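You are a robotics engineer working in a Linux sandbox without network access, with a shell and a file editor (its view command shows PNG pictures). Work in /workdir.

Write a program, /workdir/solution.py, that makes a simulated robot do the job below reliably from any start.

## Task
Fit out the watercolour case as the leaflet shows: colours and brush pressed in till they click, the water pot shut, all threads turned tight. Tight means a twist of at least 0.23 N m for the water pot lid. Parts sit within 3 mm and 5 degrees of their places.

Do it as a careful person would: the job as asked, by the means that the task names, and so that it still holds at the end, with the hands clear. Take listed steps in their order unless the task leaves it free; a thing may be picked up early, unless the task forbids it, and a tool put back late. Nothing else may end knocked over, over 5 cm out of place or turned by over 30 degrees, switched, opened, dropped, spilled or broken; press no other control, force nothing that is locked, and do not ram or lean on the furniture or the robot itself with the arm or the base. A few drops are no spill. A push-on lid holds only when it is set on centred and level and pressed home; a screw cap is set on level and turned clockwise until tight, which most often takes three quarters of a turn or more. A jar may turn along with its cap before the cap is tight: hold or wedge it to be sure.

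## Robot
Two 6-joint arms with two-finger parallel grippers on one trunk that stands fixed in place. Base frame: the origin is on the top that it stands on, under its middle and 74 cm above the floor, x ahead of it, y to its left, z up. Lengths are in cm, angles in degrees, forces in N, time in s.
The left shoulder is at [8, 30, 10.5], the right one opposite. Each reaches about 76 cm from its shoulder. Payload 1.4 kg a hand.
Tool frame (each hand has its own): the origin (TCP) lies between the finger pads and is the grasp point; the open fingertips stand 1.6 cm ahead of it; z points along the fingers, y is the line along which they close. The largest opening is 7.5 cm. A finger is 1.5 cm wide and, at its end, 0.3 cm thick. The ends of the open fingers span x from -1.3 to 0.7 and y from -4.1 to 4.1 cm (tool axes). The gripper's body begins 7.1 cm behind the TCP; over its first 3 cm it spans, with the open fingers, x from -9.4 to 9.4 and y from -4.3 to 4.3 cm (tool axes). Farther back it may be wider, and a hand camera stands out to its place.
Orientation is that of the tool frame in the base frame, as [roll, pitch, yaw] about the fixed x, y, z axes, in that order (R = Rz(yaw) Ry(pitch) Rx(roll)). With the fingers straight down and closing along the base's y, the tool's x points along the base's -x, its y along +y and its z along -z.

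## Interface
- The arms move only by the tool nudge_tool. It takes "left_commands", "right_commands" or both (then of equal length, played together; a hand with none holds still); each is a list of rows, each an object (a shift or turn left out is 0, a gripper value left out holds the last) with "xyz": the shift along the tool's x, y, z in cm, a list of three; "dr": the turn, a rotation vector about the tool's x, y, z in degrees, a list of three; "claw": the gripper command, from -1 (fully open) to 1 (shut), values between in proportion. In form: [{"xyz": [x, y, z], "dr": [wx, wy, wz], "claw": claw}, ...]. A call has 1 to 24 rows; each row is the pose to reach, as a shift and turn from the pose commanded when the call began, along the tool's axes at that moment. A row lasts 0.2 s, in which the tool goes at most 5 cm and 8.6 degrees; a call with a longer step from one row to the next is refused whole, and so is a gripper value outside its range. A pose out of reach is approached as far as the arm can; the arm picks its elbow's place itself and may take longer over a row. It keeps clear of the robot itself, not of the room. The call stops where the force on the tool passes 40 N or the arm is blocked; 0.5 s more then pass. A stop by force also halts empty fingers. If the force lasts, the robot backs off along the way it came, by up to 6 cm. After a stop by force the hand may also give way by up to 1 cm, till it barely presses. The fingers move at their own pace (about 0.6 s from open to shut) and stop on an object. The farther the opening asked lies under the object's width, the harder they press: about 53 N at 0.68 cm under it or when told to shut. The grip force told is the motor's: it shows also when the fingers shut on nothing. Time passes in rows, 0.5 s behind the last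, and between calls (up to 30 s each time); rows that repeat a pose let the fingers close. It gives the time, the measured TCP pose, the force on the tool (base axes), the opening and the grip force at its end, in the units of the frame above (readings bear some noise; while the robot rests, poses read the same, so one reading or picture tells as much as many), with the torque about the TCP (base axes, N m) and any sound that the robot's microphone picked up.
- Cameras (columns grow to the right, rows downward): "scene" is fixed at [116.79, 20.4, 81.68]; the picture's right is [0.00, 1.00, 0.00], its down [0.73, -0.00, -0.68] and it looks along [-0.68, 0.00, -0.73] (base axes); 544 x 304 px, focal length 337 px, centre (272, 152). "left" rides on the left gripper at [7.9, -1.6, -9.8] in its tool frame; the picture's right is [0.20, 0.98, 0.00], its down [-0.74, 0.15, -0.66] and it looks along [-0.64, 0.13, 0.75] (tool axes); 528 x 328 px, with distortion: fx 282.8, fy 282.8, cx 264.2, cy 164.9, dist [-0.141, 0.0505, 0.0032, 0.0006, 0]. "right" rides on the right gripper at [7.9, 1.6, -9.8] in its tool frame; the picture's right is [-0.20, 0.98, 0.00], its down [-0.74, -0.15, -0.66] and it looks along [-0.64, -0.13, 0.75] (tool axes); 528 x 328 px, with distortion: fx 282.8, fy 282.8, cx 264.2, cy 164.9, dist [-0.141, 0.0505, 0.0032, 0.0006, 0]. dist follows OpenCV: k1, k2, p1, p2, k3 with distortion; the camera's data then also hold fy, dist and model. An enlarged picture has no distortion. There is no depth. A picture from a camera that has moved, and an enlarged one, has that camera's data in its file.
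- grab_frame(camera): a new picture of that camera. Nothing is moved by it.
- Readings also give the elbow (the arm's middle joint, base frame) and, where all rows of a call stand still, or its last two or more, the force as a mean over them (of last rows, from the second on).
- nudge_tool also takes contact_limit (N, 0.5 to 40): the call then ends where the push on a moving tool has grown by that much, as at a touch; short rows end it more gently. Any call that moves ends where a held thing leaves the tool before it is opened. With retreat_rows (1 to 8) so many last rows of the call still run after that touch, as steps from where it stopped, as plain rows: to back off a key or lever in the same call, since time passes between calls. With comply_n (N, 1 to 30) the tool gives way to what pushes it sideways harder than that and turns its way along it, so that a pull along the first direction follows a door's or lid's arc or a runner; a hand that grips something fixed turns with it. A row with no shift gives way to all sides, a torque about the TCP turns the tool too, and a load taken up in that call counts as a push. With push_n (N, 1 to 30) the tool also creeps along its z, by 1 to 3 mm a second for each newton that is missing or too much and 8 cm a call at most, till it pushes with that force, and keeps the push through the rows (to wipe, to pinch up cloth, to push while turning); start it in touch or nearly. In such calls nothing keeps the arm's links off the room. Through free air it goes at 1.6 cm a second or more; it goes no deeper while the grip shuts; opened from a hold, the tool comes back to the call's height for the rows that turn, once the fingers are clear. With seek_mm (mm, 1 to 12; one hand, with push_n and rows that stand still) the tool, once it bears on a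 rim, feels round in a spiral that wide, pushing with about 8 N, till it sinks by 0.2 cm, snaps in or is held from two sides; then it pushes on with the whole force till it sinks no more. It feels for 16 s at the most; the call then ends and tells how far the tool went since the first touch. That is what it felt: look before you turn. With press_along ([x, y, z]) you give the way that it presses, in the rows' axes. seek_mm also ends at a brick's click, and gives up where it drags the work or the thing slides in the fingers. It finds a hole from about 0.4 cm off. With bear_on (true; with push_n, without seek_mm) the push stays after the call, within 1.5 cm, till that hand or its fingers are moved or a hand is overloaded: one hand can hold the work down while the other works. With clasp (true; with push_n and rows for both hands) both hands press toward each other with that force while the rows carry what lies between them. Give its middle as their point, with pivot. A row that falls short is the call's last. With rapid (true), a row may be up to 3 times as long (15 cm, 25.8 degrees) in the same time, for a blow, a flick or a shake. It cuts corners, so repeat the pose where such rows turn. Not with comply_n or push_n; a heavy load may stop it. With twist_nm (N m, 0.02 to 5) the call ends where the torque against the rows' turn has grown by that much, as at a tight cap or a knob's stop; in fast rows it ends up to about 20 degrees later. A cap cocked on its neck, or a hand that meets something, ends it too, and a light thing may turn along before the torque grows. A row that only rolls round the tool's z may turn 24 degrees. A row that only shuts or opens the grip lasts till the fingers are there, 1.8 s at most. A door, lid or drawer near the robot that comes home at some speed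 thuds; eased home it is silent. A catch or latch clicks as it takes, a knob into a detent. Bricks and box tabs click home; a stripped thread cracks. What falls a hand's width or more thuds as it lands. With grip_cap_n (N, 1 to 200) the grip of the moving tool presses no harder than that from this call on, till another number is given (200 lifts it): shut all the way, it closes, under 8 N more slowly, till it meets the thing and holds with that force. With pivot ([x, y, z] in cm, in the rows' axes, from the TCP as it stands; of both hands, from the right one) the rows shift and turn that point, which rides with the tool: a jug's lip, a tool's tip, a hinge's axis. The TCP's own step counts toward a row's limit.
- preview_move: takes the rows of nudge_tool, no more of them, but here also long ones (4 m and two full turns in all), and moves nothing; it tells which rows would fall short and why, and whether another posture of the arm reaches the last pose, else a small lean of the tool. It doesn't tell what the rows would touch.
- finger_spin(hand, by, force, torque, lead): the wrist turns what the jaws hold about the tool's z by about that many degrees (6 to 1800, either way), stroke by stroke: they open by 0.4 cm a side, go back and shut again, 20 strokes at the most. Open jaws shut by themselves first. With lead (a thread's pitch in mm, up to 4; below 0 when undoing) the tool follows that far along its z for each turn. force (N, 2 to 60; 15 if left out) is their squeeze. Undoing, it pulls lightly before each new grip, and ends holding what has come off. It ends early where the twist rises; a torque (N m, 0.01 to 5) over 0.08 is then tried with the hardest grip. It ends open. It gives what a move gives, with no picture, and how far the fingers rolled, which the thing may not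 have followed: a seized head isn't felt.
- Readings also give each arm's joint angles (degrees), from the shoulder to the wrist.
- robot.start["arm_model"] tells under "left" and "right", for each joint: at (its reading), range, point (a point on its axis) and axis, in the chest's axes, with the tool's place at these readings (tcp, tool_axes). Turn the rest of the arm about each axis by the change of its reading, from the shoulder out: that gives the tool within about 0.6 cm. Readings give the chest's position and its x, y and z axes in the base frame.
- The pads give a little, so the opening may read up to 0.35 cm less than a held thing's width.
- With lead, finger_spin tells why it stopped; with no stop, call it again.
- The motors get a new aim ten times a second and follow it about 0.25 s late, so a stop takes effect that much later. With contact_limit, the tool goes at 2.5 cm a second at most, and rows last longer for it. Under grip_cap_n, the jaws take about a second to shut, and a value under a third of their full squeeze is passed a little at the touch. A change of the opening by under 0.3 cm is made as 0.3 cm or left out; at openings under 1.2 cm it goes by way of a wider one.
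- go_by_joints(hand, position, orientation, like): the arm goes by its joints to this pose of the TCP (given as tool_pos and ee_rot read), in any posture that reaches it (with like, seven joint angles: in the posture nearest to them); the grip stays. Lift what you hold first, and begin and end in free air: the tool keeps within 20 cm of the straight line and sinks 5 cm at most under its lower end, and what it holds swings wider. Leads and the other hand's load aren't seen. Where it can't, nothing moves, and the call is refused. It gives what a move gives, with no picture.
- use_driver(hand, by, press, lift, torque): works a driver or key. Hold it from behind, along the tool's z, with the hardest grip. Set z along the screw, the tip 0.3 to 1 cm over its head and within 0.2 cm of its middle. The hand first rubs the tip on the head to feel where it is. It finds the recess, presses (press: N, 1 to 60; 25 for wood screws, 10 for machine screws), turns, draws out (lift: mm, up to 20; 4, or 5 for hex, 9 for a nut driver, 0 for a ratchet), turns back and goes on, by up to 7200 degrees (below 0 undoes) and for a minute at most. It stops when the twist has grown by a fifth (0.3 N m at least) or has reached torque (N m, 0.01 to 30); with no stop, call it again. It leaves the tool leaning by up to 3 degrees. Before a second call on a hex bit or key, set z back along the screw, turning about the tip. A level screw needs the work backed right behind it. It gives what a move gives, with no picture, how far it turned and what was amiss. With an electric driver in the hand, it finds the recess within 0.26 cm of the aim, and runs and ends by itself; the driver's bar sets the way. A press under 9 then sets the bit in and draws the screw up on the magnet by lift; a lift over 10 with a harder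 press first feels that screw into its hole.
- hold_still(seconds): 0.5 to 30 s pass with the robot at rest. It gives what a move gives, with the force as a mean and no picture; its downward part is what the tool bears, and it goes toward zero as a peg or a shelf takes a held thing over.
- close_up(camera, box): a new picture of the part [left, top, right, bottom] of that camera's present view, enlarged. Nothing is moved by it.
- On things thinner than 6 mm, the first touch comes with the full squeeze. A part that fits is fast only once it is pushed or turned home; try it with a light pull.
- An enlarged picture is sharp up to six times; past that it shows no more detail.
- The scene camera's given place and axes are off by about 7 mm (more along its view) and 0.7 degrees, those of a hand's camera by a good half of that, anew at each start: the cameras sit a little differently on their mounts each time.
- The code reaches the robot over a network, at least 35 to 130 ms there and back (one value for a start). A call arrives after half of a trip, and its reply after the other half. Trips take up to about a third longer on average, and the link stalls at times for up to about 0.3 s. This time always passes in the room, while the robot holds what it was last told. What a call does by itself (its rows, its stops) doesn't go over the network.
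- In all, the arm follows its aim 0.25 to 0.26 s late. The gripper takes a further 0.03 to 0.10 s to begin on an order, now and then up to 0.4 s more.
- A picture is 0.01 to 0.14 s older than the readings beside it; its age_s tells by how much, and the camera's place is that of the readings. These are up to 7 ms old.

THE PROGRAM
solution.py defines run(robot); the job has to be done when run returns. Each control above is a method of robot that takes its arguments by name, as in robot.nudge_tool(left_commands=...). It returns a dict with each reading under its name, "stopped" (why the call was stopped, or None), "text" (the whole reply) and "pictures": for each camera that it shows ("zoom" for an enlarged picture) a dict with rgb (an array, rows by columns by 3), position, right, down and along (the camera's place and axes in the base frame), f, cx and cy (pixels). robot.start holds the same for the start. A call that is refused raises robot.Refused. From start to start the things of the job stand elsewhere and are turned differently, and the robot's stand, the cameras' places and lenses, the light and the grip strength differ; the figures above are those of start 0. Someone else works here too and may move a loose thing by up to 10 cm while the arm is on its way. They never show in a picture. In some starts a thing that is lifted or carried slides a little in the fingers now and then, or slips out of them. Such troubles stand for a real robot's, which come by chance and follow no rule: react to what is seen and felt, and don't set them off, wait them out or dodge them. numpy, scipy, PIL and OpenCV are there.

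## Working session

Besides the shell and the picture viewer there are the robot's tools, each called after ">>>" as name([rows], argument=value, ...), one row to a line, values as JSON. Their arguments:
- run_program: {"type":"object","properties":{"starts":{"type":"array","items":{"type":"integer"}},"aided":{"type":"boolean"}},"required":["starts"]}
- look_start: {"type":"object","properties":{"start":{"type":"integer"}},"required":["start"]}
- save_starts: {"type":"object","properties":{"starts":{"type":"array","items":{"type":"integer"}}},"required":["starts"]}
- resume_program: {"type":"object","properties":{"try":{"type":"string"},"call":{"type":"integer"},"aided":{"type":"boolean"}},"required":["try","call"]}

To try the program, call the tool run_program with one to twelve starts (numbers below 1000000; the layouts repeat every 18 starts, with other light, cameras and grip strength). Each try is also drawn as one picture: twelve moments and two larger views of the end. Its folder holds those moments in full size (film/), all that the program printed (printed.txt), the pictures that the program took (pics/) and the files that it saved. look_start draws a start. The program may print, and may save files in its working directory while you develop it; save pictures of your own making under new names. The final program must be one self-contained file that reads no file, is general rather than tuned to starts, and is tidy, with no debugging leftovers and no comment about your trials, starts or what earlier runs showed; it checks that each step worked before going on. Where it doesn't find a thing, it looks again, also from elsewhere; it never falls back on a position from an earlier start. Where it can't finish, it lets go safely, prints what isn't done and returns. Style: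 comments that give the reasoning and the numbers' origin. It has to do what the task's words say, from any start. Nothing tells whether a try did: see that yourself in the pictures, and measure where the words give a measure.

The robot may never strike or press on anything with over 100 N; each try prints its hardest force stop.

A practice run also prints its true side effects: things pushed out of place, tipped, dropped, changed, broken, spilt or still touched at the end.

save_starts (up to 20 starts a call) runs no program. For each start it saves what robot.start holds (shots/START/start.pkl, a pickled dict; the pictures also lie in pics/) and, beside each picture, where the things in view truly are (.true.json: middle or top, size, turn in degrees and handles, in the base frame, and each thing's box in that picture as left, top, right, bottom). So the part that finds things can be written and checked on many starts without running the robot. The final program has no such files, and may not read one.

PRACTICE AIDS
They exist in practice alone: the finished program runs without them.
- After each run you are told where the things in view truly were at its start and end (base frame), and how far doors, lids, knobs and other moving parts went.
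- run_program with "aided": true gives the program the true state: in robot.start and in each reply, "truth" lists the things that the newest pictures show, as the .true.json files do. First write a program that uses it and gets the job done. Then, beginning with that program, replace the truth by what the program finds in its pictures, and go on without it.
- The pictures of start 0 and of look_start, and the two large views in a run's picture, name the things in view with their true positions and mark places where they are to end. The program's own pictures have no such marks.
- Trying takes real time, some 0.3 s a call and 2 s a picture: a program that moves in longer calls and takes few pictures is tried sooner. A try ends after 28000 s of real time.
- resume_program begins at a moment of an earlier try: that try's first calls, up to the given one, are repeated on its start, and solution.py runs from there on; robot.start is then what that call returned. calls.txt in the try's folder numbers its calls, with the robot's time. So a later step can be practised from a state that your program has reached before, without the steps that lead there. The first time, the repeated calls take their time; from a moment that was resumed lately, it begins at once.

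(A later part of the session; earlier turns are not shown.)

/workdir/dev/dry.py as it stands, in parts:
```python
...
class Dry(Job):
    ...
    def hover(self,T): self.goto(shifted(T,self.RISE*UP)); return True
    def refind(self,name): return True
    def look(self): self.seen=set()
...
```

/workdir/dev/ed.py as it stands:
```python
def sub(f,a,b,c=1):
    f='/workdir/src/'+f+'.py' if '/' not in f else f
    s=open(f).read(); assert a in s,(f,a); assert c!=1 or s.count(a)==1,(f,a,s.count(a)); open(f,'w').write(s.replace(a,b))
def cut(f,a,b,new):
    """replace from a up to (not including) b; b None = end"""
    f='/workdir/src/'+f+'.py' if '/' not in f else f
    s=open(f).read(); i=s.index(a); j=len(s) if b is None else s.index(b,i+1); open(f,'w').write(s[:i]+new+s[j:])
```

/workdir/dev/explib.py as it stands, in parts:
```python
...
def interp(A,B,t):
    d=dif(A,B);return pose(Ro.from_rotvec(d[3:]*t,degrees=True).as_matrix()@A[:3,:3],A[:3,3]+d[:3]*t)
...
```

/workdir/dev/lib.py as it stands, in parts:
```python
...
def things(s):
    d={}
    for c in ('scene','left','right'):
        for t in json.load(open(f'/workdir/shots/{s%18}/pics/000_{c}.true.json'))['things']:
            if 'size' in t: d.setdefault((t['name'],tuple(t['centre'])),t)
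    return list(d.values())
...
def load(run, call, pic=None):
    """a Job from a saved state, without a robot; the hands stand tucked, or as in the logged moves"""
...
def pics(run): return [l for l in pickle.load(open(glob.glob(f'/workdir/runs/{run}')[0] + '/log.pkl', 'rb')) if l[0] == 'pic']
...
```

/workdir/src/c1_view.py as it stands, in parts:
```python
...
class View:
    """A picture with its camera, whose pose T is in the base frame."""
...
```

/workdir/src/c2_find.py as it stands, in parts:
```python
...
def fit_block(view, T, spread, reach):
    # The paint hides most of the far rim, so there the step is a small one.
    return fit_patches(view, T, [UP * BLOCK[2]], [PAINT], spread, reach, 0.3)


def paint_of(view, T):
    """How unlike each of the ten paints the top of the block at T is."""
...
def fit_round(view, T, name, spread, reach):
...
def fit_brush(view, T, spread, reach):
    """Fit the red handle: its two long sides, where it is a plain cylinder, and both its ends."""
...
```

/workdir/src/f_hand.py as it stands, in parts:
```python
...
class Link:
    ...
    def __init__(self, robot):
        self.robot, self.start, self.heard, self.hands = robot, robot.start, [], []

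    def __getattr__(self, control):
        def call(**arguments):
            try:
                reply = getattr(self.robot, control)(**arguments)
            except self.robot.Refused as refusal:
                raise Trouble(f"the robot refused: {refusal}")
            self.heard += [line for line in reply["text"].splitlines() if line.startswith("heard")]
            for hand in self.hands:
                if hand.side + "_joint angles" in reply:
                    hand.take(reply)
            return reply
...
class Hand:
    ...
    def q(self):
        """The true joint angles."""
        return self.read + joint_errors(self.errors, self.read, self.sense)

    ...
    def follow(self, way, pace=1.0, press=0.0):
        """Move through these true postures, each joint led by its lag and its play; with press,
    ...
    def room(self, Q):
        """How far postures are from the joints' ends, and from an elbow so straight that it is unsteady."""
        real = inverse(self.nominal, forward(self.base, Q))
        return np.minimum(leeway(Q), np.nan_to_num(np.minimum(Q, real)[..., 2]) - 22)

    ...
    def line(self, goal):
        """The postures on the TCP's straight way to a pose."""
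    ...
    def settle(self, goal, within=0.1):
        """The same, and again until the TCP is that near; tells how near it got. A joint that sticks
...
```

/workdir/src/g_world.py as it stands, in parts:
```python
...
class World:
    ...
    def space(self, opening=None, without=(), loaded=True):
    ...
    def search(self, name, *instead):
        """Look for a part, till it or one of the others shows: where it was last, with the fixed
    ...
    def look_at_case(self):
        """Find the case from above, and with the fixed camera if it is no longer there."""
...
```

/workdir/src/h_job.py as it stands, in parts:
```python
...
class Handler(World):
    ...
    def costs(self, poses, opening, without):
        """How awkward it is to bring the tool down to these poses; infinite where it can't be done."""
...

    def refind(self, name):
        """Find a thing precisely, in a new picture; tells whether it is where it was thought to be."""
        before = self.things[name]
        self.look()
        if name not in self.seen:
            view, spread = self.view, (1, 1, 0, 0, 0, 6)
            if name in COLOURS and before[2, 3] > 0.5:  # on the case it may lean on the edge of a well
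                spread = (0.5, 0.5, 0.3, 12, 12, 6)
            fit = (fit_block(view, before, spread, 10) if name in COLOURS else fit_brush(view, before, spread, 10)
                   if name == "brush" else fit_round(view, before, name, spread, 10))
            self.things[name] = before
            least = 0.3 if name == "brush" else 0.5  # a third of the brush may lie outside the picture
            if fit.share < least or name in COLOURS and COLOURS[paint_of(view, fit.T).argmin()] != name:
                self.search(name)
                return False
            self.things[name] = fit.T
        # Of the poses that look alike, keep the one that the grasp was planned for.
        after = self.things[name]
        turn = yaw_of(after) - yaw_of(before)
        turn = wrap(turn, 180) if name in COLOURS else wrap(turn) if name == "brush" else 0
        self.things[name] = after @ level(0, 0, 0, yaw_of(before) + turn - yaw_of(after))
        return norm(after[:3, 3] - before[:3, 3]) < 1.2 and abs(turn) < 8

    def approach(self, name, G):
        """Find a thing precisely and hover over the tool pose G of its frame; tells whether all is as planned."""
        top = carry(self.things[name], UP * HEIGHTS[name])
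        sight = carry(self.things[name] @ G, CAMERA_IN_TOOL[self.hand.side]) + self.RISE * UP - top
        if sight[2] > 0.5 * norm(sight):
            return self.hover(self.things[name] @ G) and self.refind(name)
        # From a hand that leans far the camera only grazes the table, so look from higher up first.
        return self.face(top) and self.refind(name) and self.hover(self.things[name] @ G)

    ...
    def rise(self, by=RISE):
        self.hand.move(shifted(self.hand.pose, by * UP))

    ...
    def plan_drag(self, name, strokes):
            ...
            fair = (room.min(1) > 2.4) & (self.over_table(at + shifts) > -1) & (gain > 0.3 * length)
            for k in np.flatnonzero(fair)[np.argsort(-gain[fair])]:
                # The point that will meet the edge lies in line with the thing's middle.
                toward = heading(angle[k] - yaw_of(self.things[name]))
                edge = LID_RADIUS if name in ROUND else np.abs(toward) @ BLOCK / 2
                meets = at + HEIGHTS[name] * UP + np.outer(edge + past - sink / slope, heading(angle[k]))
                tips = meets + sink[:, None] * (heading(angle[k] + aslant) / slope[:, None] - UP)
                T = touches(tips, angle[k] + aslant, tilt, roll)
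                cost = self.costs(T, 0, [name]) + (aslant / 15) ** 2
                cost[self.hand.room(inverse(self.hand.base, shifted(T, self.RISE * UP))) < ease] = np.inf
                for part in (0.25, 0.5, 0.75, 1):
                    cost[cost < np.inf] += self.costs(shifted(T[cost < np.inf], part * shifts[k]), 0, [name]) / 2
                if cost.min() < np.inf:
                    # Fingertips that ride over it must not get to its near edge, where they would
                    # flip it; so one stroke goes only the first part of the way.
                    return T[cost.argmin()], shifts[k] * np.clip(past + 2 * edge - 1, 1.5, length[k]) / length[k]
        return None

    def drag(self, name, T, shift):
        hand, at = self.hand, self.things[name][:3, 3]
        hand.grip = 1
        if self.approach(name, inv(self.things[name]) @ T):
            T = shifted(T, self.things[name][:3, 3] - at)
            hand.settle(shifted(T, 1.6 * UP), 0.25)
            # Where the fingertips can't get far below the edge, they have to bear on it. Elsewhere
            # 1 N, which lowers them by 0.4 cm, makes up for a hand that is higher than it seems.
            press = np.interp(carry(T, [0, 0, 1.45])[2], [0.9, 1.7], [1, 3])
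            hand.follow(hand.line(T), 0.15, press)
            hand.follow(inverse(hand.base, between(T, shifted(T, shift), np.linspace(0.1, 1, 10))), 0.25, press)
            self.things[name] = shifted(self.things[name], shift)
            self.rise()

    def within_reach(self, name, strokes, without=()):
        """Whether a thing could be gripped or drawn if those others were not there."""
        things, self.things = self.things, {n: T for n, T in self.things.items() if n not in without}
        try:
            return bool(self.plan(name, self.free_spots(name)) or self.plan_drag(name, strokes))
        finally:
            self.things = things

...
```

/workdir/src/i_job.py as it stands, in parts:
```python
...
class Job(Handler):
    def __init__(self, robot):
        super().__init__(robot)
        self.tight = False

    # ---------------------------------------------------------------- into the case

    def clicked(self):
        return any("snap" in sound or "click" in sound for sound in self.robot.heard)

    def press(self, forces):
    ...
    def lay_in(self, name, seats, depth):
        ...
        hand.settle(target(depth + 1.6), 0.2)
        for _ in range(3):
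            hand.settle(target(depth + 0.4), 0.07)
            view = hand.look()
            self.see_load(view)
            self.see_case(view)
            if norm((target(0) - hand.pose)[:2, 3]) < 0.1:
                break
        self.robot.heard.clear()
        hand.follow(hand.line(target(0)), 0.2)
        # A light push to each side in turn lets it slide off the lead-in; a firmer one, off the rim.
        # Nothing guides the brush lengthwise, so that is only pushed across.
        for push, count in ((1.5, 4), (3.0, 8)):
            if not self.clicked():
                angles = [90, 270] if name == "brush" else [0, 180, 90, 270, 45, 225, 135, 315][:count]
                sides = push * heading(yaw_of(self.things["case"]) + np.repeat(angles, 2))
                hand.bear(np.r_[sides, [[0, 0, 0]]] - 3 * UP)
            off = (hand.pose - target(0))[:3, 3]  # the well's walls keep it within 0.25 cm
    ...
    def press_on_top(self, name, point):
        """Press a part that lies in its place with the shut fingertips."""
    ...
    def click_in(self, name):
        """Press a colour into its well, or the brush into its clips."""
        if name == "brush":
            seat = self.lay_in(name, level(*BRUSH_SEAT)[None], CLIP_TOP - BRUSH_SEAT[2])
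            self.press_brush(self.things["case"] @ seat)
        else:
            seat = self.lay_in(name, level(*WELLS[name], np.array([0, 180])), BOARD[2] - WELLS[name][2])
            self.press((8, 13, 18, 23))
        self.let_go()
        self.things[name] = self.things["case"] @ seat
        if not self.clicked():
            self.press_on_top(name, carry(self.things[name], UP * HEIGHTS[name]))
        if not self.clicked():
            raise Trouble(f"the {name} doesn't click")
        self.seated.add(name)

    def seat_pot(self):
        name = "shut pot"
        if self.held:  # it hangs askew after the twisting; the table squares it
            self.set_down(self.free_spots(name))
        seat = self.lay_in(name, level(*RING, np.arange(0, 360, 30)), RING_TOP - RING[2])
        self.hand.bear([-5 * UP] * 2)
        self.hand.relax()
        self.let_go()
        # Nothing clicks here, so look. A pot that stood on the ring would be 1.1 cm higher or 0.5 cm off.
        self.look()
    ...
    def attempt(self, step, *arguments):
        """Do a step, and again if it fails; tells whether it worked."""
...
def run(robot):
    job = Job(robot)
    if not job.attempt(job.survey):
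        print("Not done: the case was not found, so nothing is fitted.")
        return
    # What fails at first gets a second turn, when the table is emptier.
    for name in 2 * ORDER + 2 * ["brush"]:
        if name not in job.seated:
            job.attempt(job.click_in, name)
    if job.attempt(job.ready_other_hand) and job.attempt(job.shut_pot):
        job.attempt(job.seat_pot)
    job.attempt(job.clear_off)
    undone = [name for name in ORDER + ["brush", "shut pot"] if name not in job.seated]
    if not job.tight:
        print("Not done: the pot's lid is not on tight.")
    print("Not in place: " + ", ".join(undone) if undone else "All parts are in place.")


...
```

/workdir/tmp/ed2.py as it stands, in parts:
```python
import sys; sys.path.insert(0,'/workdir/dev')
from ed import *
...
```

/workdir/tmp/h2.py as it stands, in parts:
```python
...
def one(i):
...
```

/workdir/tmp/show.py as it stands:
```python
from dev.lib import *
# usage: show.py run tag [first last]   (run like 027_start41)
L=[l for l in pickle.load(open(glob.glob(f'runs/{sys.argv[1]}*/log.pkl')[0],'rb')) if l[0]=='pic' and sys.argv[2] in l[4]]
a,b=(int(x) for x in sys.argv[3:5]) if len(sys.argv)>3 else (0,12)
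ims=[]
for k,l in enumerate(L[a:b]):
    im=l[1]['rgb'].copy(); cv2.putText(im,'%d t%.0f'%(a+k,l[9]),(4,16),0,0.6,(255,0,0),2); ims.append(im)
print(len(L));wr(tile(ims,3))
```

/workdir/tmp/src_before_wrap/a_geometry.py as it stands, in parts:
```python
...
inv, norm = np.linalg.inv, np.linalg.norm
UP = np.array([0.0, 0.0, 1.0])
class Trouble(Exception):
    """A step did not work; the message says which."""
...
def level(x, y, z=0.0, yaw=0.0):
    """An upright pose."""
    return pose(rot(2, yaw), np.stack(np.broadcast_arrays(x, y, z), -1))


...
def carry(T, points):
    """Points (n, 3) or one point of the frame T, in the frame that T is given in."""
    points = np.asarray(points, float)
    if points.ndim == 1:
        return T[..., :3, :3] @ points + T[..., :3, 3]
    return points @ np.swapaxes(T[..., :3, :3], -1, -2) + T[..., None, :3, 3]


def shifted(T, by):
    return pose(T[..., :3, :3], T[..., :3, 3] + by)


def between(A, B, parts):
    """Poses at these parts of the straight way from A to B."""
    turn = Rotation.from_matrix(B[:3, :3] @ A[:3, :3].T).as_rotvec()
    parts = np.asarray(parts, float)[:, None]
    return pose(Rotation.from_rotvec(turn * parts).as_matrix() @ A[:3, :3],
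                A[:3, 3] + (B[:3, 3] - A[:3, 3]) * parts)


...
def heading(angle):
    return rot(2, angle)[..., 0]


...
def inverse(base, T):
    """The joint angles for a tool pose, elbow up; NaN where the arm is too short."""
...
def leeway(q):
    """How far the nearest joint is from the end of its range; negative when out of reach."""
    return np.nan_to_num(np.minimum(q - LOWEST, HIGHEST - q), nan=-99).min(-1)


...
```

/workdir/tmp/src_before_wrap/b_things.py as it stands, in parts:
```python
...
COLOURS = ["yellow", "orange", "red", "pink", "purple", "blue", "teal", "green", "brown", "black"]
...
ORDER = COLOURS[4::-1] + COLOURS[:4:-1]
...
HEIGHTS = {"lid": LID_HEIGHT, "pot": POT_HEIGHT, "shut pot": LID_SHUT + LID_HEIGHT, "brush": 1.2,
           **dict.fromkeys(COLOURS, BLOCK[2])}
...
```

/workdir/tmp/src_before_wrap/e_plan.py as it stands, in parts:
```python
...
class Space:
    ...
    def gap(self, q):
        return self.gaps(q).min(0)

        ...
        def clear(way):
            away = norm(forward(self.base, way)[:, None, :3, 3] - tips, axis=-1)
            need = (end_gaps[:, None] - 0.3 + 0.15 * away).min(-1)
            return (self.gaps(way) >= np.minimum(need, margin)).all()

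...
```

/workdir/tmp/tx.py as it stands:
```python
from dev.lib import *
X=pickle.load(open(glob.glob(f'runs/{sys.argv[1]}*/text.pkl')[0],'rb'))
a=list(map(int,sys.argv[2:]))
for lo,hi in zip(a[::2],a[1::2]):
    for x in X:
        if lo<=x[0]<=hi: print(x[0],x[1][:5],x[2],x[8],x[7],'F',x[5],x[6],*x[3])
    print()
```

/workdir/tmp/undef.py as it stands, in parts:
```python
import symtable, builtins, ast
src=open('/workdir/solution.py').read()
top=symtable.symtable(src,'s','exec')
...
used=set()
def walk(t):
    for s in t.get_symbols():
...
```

```bash
cd /workdir && cat > tmp/q33.py <<'EOF'
from dev.lib import *
R=pickle.load(open('tmp/z.pkl','rb'))
for x in R:
    if x[0]=='071_start311' and x[3]>55: print(x[1],x[2],'r%.0f t%.0f share %.2f z %.2f'%x[3:],end=' | ')
print()
import collections
print(collections.Counter((x[0][4:],x[2]) for x in R if x[3]>50 and x[5]<=0.75))
L=[l for l in pics('071_start311') if l[4]=='pink']
for k in (0,2,6,7,9):
    l=L[k]; v=View(l[1]); t=[t for t in l[10] if 'block' in t['name'] and norm(np.array(t['centre'][:2])-l[5]['pink'][:2,3])<3][0]
    T=level(*t['centre'][:2],0,t['yaw'])
    for dx,dy in ((0,0),(0.8,0),(1.5,0)):
        fit=fit_block(v,shifted(T,np.array([dx,dy,0])),(1,1,1,1,1,8),20); print(k,'share %.2f'%fit.share,(fit.T-T)[:3,3],'paint %.1f'%paint_of(v,fit.T)[3],end=' | ')
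    print()
EOF
./py tmp/q33.py
```

```text
14 pink r66 t48 share 1.00 z 0.20 | 16 pink r67 t45 share 1.00 z 0.22 | 17 pink r66 t48 share 0.92 z 0.26 | 19 pink r66 t46 share 1.00 z 0.23 | 20 pink r64 t52 share 0.00 z 0.00 | 21 pink r65 t48 share 0.83 z 0.28 | 23 pink r64 t47 share 0.00 z 0.00 | 24 pink r66 t47 share 0.71 z 0.38 | 26 pink r64 t47 share 0.00 z 0.00 | 27 pink r66 t48 share 0.88 z 0.37 | 29 pink r64 t46 share 1.00 z 0.38 | 30 pink r66 t48 share 0.96 z 0.27 | 32 pink r64 t47 share 1.00 z 0.40 | 33 pink r66 t47 share 0.96 z 0.31 | 35 pink r64 t47 share 1.00 z 0.26 | 36 pink r66 t49 share 0.83 z 0.27 | 38 pink r64 t47 share 1.00 z 0.36 | 39 pink r66 t48 share 0.92 z 0.30 | 41 pink r64 t47 share 1.00 z 0.31 | 42 pink r66 t48 share 0.92 z 0.27 | 44 pink r64 t46 share 0.96 z 0.30 | 45 pink r66 t48 share 0.83 z 0.27 | 47 pink r64 t47 share 0.00 z 0.00 | 48 pink r66 t51 share 0.00 z 0.00 | 50 pink r64 t47 share 1.00 z 0.37 | 51 pink r66 t48 share 0.88 z 0.27 | 53 pink r64 t46 share 0.00 z 0.00 | 54 pink r66 t47 share 0.79 z 0.33 | 56 pink r64 t48 share 1.00 z -0.34 | 57 pink r62 t51 share 1.00 z 0.28 | 58 pink r63 t46 share 0.88 z 0.38 | 59 pink r60 t42 share 1.00 z 0.32 | 96 blue r71 t64 share 1.00 z 0.15 | 97 blue r70 t56 share 0.00 z 0.00 | 98 blue r71 t63 share 1.00 z 0.22 | 99 blue r69 t57 share 1.00 z 0.22 | 100 blue r68 t51 share 0.00 z 0.00 | 101 blue r69 t57 share 1.00 z 0.22 | 102 blue r66 t48 share 1.00 z 0.29 | 103 blue r64 t51 share 0.00 z 0.00 | 104 blue r65 t49 share 1.00 z 0.16 | 105 blue r62 t51 share 0.00 z -0.21 | 106 blue r64 t51 share 1.00 z 0.12 | 107 blue r60 t51 share 1.00 z 0.26 | 108 blue r58 t35 share 0.00 z -0.48 | 110 blue r58 t41 share 1.00 z 0.23 | 111 blue r55 t30 share 0.00 z 0.00 | 112 blue r57 t35 share 1.00 z 0.17 | 131 lid r61 t48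 share 0.82 z 0.03 | 132 lid r57 t35 share 0.95 z 0.22 | 133 lid r59 t32 share 0.97 z 0.03 | 
Counter({('start311', 'pink'): 7, ('start311', 'blue'): 6, ('start221', 'blue'): 4, ('start212', 'lid'): 2, ('start231', 'pink'): 2, ('start221', 'pink'): 2, ('start303', 'brown'): 2, ('start200', 'lid'): 1, ('start201', 'blue'): 1, ('start210', 'pink'): 1, ('start210', 'brown'): 1, ('start210', 'blue'): 1, ('start210', 'lid'): 1, ('start216', 'pink'): 1, ('start216', 'blue'): 1, ('start206', 'pink'): 1, ('start206', 'brown'): 1, ('start206', 'blue'): 1, ('start207', 'pink'): 1, ('start207', 'brown'): 1, ('start207', 'blue'): 1, ('start209', 'lid'): 1, ('start231', 'blue'): 1, ('start217', 'pink'): 1, ('start220', 'blue'): 1, ('start221', 'lid'): 1, ('start300', 'blue'): 1, ('start303', 'pot'): 1, ('start303', 'pink'): 1, ('start304', 'lid'): 1, ('start305', 'pot'): 1})
0 share 1.00 [0.52 0.25 0.2 ] paint 0.5 | 0 share 1.00 [0.53 0.25 0.2 ] paint 0.5 | 0 share 1.00 [0.53 0.25 0.2 ] paint 0.5 | 
2 share 1.00 [0.77 0.28 0.22] paint 0.4 | 2 share 1.00 [0.77 0.28 0.22] paint 0.4 | 2 share 1.00 [0.77 0.28 0.22] paint 0.4 | 
6 share 0.00 [0. 0. 0.] paint 0.2 | 6 share 1.00 [0.9  0.08 0.33] paint 1.9 | 6 share 1.00 [0.91 0.07 0.32] paint 1.9 | 
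7 share 0.83 [0.58 0.17 0.28] paint 0.4 | 7 share 0.83 [0.58 0.17 0.27] paint 0.4 | 7 share 0.83 [0.58 0.17 0.27] paint 0.4 | 
9 share 0.00 [0. 0. 0.] paint 6.4 | 9 share 0.96 [1.38 0.15 0.55] paint 1.7 | 9 share 0.96 [1.39 0.14 0.54] paint 1.7 | 
```

```bash
cd /workdir && cat > tmp/ed3.py <<'EOF'
import sys; sys.path.insert(0,'/workdir/dev')
from ed import *
cut('h_job','    def refind(self, name):','        # Of the poses that look alike','''    def refind(self, name, within=1.2):
        """Find a thing precisely, in a new picture; tells whether it is about where it was thought to be."""
        before = self.things[name]
        self.look()
        if name not in self.seen:
            # It is pale or partly hidden, perhaps: lay its outline on its place, and beside that.
            spread = (1, 1, 0, 0, 0, 6)
            if name in COLOURS and before[2, 3] > 0.5:  # on the case it may lean on the edge of a well
                spread = (0.5, 0.5, 0.3, 12, 12, 6)
            least = 0.3 if name == "brush" else 0.5  # a third of the brush may lie outside the picture
            for T in [before, *shifted(before, 0.8 * heading(np.arange(0, 360, 60)))]:
                fit = (fit_block(self.view, T, spread, 10) if name in COLOURS else
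                       fit_brush(self.view, T, spread, 10) if name == "brush" else
                       fit_round(self.view, T, name, spread, 10))
                if fit.share >= least and (name not in COLOURS or COLOURS[paint_of(self.view, fit.T).argmin()] == name):
                    self.things[name] = fit.T
                    break
                least = 0.75
            else:
                self.things[name] = before
                self.search(name)
                return False
''')
sub('h_job','before[:3, 3]) < 1.2 and abs(turn) < 8','before[:3, 3]) < within and abs(turn) < 8')
sub('h_job','''        if sight[2] > 0.5 * norm(sight):
            return self.hover(self.things[name] @ G) and self.refind(name)
''','''        if sight[2] > 0.5 * norm(sight):
            # At a stretch, postures disagree by up to 2 cm; what is seen from this one holds for this one.
            return self.hover(self.things[name] @ G) and self.refind(name, 2.2)
''')
sub('h_job','''                cost = self.costs(T, 0, [name]) + (aslant / 15) ** 2
                cost[self.hand.room(inverse(self.hand.base, shifted(T, self.RISE * UP))) < ease] = np.inf
''','''                Q = inverse(self.hand.base, shifted(T, self.RISE * UP))
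                cost = self.costs(T, 0, [name]) + (aslant / 15) ** 2 + np.abs(Q[:, 5] - self.hand.q[5]) / 100
                cost[self.hand.room(Q) < ease] = np.inf
''')
cut('h_job','''        if self.approach(name, inv(self.things[name]) @ T):
            T = shifted''','    def within_reach','''        if not self.approach(name, inv(self.things[name]) @ T):
            return
        T = shifted(T, self.things[name][:3, 3] - at)
        if leeway(inverse(hand.base, shifted(T, 1.6 * UP))) < 0 or self.space(0, [name]).gap(inverse(hand.base, T)) < 0:
            return
        hand.settle(shifted(T, 1.6 * UP), 0.25)
        # Where the fingertips can't get far below the edge, they have to bear on it. Elsewhere
        # 1 N, which lowers them by 0.4 cm, makes up for a hand that is higher than it seems.
        press = np.interp(carry(T, [0, 0, 1.45])[2], [0.9, 1.7], [1, 3])
        hand.follow(hand.line(T), 0.15, press)
        hand.follow(inverse(hand.base, between(T, shifted(T, shift), np.linspace(0.1, 1, 10))), 0.25, press)
        self.things[name] = shifted(self.things[name], shift)
        self.rise()

''')
# sounds
sub('f_hand','''        self.robot, self.start, self.heard, self.hands = robot, robot.start, [], []
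''','''        self.robot, self.start, self.hands = robot, robot.start, []
        self.clicks = 0  # how many parts are clicked in: one snaps as it goes home, and pops if it comes out
''')
sub('f_hand','''            self.heard += [line for line in reply["text"].splitlines() if line.startswith("heard")]
''','''            heard = "".join(line for line in reply["text"].splitlines() if line.startswith("heard"))
            self.clicks += heard.count("snap") + heard.count("click") - heard.count("pop")
''')
sub('i_job','''        self.tight = False

''','''        self.tight, self.clicks_before = False, 0

''')
sub('i_job','''        return any("snap" in sound or "click" in sound for sound in self.robot.heard)
''','''        return self.robot.clicks > self.clicks_before
''')
sub('i_job','        self.robot.heard.clear()\n','        self.clicks_before = self.robot.clicks\n')
sub('i_job','''            raise Trouble(f"the {name} doesn't click")
        self.seated.add(name)
''','''            raise Trouble(f"the {name} doesn't click")
        self.seated.add(name)

    def press_again(self):
        """If one of the parts has popped out since, press them in turn till it has clicked again."""
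        parts = [name for name in ORDER + ["brush"] if name in self.seated]
        for name in parts:
            if self.robot.clicks < len(parts):
                self.clicks_before = self.robot.clicks
                self.look_at_case()
                self.press_on_top(name, carry(self.things[name], UP * HEIGHTS[name]))
''')
sub('i_job','''    if job.attempt(job.ready_other_hand)''','''    job.attempt(job.press_again)
    if job.attempt(job.ready_other_hand)''')
EOF
./py tmp/ed3.py; grep -n "heard" src/*.py dev/log.py | cut -c1-140; ./mk dev/log.py; timeout 500 ./py dev/dry.py 0 2 5 9 12 15 | cut -c1-330
cat > tmp/q34.py <<'EOF'
from dev.lib import *
L=[l for l in pics('071_start311') if l[4] in('pink','blue')]
w=load('071_start311',76); res=[]
for l in L:
    n=l[4]
    if l[8] or n not in l[5] or norm(l[2][:2,3]-l[5][n][:2,3])>4 or l[2][2,3]>11: continue
    w.things=dict(l[5]); w.hand.look=lambda: View(l[1]); s=[]; w.search=lambda n:s.append(1)
    ok=w.refind(n,2.2); res.append('search' if s else '%s%.1f'%('' if ok else 'X',norm((w.things[n]-l[5][n])[:2,3])))
print(res)
EOF
./py tmp/q34.py
```

```text
src/f_hand.py:60:            heard = "".join(line for line in reply["text"].splitlines() if line.startswith("heard"))
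src/f_hand.py:61:            self.clicks += heard.count("snap") + heard.count("click") - heard.count("pop")
dev/log.py:23:        TEXT.append((CALLS[0], control, r.get('t'), [l for l in r['text'].splitlines() if l.startswith('heard')], r.get(s + '_
dev/log.py:26:            if l.startswith('heard') and 'snap' not in l: print('  ', CALLS[0], r.get('t'), l)
['0.8', '0.7', '1.0', '0.7', '1.6', '0.8', '1.8', 'search', '1.5', 'search', '1.3', '1.0', '1.4', '0.9', '1.2', 'search', '1.4', 'search', '1.2', '0.8', '1.3', '0.9', '2.0', 'search', '1.4', '1.0', '1.6', 'search', '0.7', 'X0.8', '0.1', '0.8', '0.2', '0.4', '1.7', '0.1', '0.6', '1.5', '0.1', '1.0', '1.5', '0.3', '1.8', '0.3', '1.1', '1.8', '0.4', '1.6', '0.8', '0.6']Traceback (most recent call last):
  File "/workdir/dev/dry.py", line 70, in <module>
    t=time.time(); w=world(s); play(w); print(s,'; '.join(w.log),'(%.0fs)'%(time.time()-t),flush=True)
                               ~~~~^^^
  File "/workdir/dev/dry.py", line 65, in play
    else: w.place(name,level(*BRUSH_SEAT)[None] if name=='brush' else level(*WELLS[name],np.array([0,180])))
          ~~~~~~~^^^^^^^^^^^^^^^^^^^^^^^^^^^^^^^^^^^^^^^^^^^^^^^^^^^^^^^^^^^^^^^^^^^^^^^^^^^^^^^^^^^^^^^^^^^
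  File "/workdir/dev/dry.py", line 34, in place
    seat=seats[self.fetch(name,lambda:self.things['case']@seats,steepest)]
               ~~~~~~~~~~^^^^^^^^^^^^^^^^^^^^^^^^^^^^^^^^^^^^^^^^^^^^^^^^
  File "<string>", line 1879, in fetch
  File "/workdir/dev/dry.py", line 17, in pick
    if not self.approach(name,G): raise Trouble('approach')
           ~~~~~~~~~~~~~^^^^^^^^
  File "<string>", line 1676, in approach
TypeError: Dry.refind() takes 2 positional arguments but 3 were given
```

```bash
cd /workdir && sed -i 's/def refind(self,name): return True/def refind(self,name,within=0): return True/' dev/dry.py && cat > tmp/ed4.py <<'EOF'
import sys; sys.path.insert(0,'/workdir/dev')
from ed import *
sub('i_job','''    if not job.tight:
''','''    if job.robot.clicks < len(job.seated - {"shut pot"}):
        print("Not done: a part has come unclicked.")
    if not job.tight:
''')
EOF
./py tmp/ed4.py; timeout 500 ./py dev/dry.py 0 2 5 9 12 15 | cut -c1-330; ./py tmp/tx.py 071_start308 676 694 | cut -c1-90; ./py tmp/show.py 071_start308 shut_pot 0 9
```

```text
0 drag pink r64 t42 L4; pink t45; down pink; brown t40; down brown; drag blue r76 t72 L3; drag blue r74 t72 L4; drag blue r70 t57 L4; drag blue r66 t51 L4; blue t40; down blue; down pot; lid t40; down lid; turns 22; down shut pot (5s)
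2 drag pink r68 t60 L3; drag pink r65 t51 L4; drag pink r61 t42 L4; pink t40; down pink; brown t40; down brown; LEAFLET True; drag blue r71 t60 L4; drag blue r68 t51 L4; drag blue r63 t42 L4; blue t40; down blue; pot t40; down pot; drag lid r66 t48 L5; lid t40; down lid; turns 23; down shut pot (14s)
5 drag pink r66 t51 L3; drag pink r65 t51 L3; drag pink r62 t51 L3; pink t40; down pink; brown t35; drag blue r70 t54 L3; drag blue r68 t63 L3; drag blue r66 t51 L3; drag blue r64 t51 L3; drag blue r62 t51 L3; blue t40; down blue; down pot; lid t35; down lid; turns 22; down shut pot (3s)
9 LEAFLET True; pink t45; down pink; drag blue r73 t69 L4; drag blue r69 t54 L4; blue t50; down blue; down pot; lid t45; down lid; turns 23; down shut pot (19s)
12 drag pink r68 t48 L4; drag pink r64 t42 L4; pink t35; drag brown r66 t48 L3; brown t50; down brown; drag blue r76 t72 L2; drag blue r75 t72 L4; drag blue r72 t60 L4; drag blue r67 t48 L4; drag blue r63 t36 L4; drag blue r60 t48 L4; down pot; drag lid r66 t48 L5; lid t40; down lid; turns 22; down shut pot (5s)
15 drag pink r65 t48 L4; drag pink r62 t36 L4; pink t50; down pink; drag brown r58 t42 L4; brown t40; down brown; LEAFLET True; drag blue r68 t48 L4; blue t45; down blue; down pot; lid t45; down lid; turns 23; down shut pot (26s)
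676 nudge 875.8 follow [63.   47.91 10.64] F [-7.6, -3.3, -2.0] 5.56
677 grab_ None _logged [63.   47.91 10.64] F None None
678 nudge 877.5 follow [59.48 43.39 14.04] F [6.8, 3.3, 1.3] 5.56
679 grab_ None _logged [59.48 43.39 14.04] F None None
680 grab_ None search [59.48 43.39 14.04] F None None
681 close None scene_tiles [59.48 43.39 14.04] F None None
682 close None scene_tiles [59.48 43.39 14.04] F None None
683 close None scene_tiles [59.48 43.39 14.04] F None None
684 close None scene_tiles [59.48 43.39 14.04] F None None
685 close None scene_tiles [59.48 43.39 14.04] F None None
686 close None scene_tiles [59.48 43.39 14.04] F None None
687 close None scene_tiles [59.48 43.39 14.04] F None None
688 close None scene_tiles [59.48 43.39 14.04] F None None
689 close None scene_tiles [59.48 43.39 14.04] F None None
690 close None scene_tiles [59.48 43.39 14.04] F None None
691 close None scene_tiles [59.48 43.39 14.04] F None None
692 close None scene_tiles [59.48 43.39 14.04] F None None
693 nudge 886.2 follow [46.12 15.76  7.36] F [-6.2, 2.8, -1.3] 5.56
694 nudge 890.3 follow [34.93  1.88  7.69] F [-3.8, 5.9, -1.5] 5.56

12
```

View /workdir/tmp/a.png

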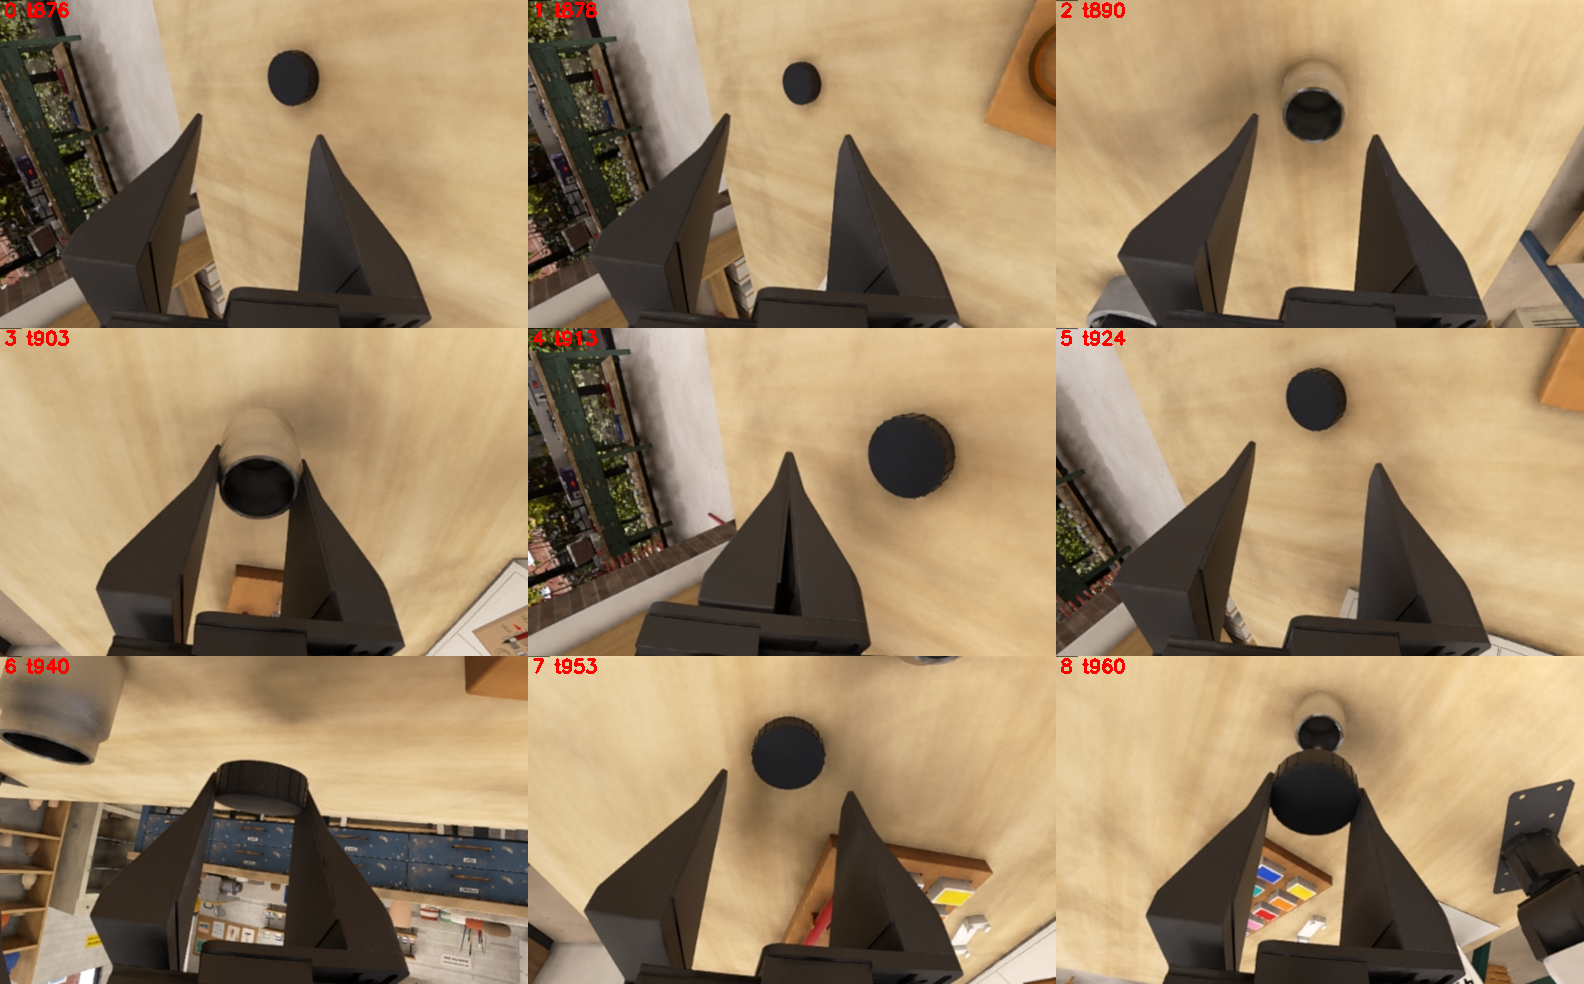

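```bash
cd /workdir; ls; cat mkfinal; wc -l src/*; ./mkfinal; wc -l solution.py; awk 'length>120' solution.py | head; ./py tmp/undef.py
```

```text
__pycache__
dev
mk
mkfinal
pics
py
runs
shots
solution.py
src
start0
tmp
#!/bin/sh
cd /workdir; cat src/*.py | grep -v 'DEBUG(' | python3 -c "import sys; print(sys.stdin.read().rstrip())" > solution.py; python3 -m py_compile solution.py
   172 src/a_geometry.py
    68 src/b_things.py
   123 src/c1_view.py
   336 src/c2_find.py
    61 src/c3_held.py
   142 src/e_plan.py
   276 src/f_hand.py
   336 src/g_world.py
   368 src/h_job.py
   429 src/i_job.py
  2311 total
2304 solution.py
unused globals {'run'}
unused methods {'__getattr__'} unused attrs set()
```

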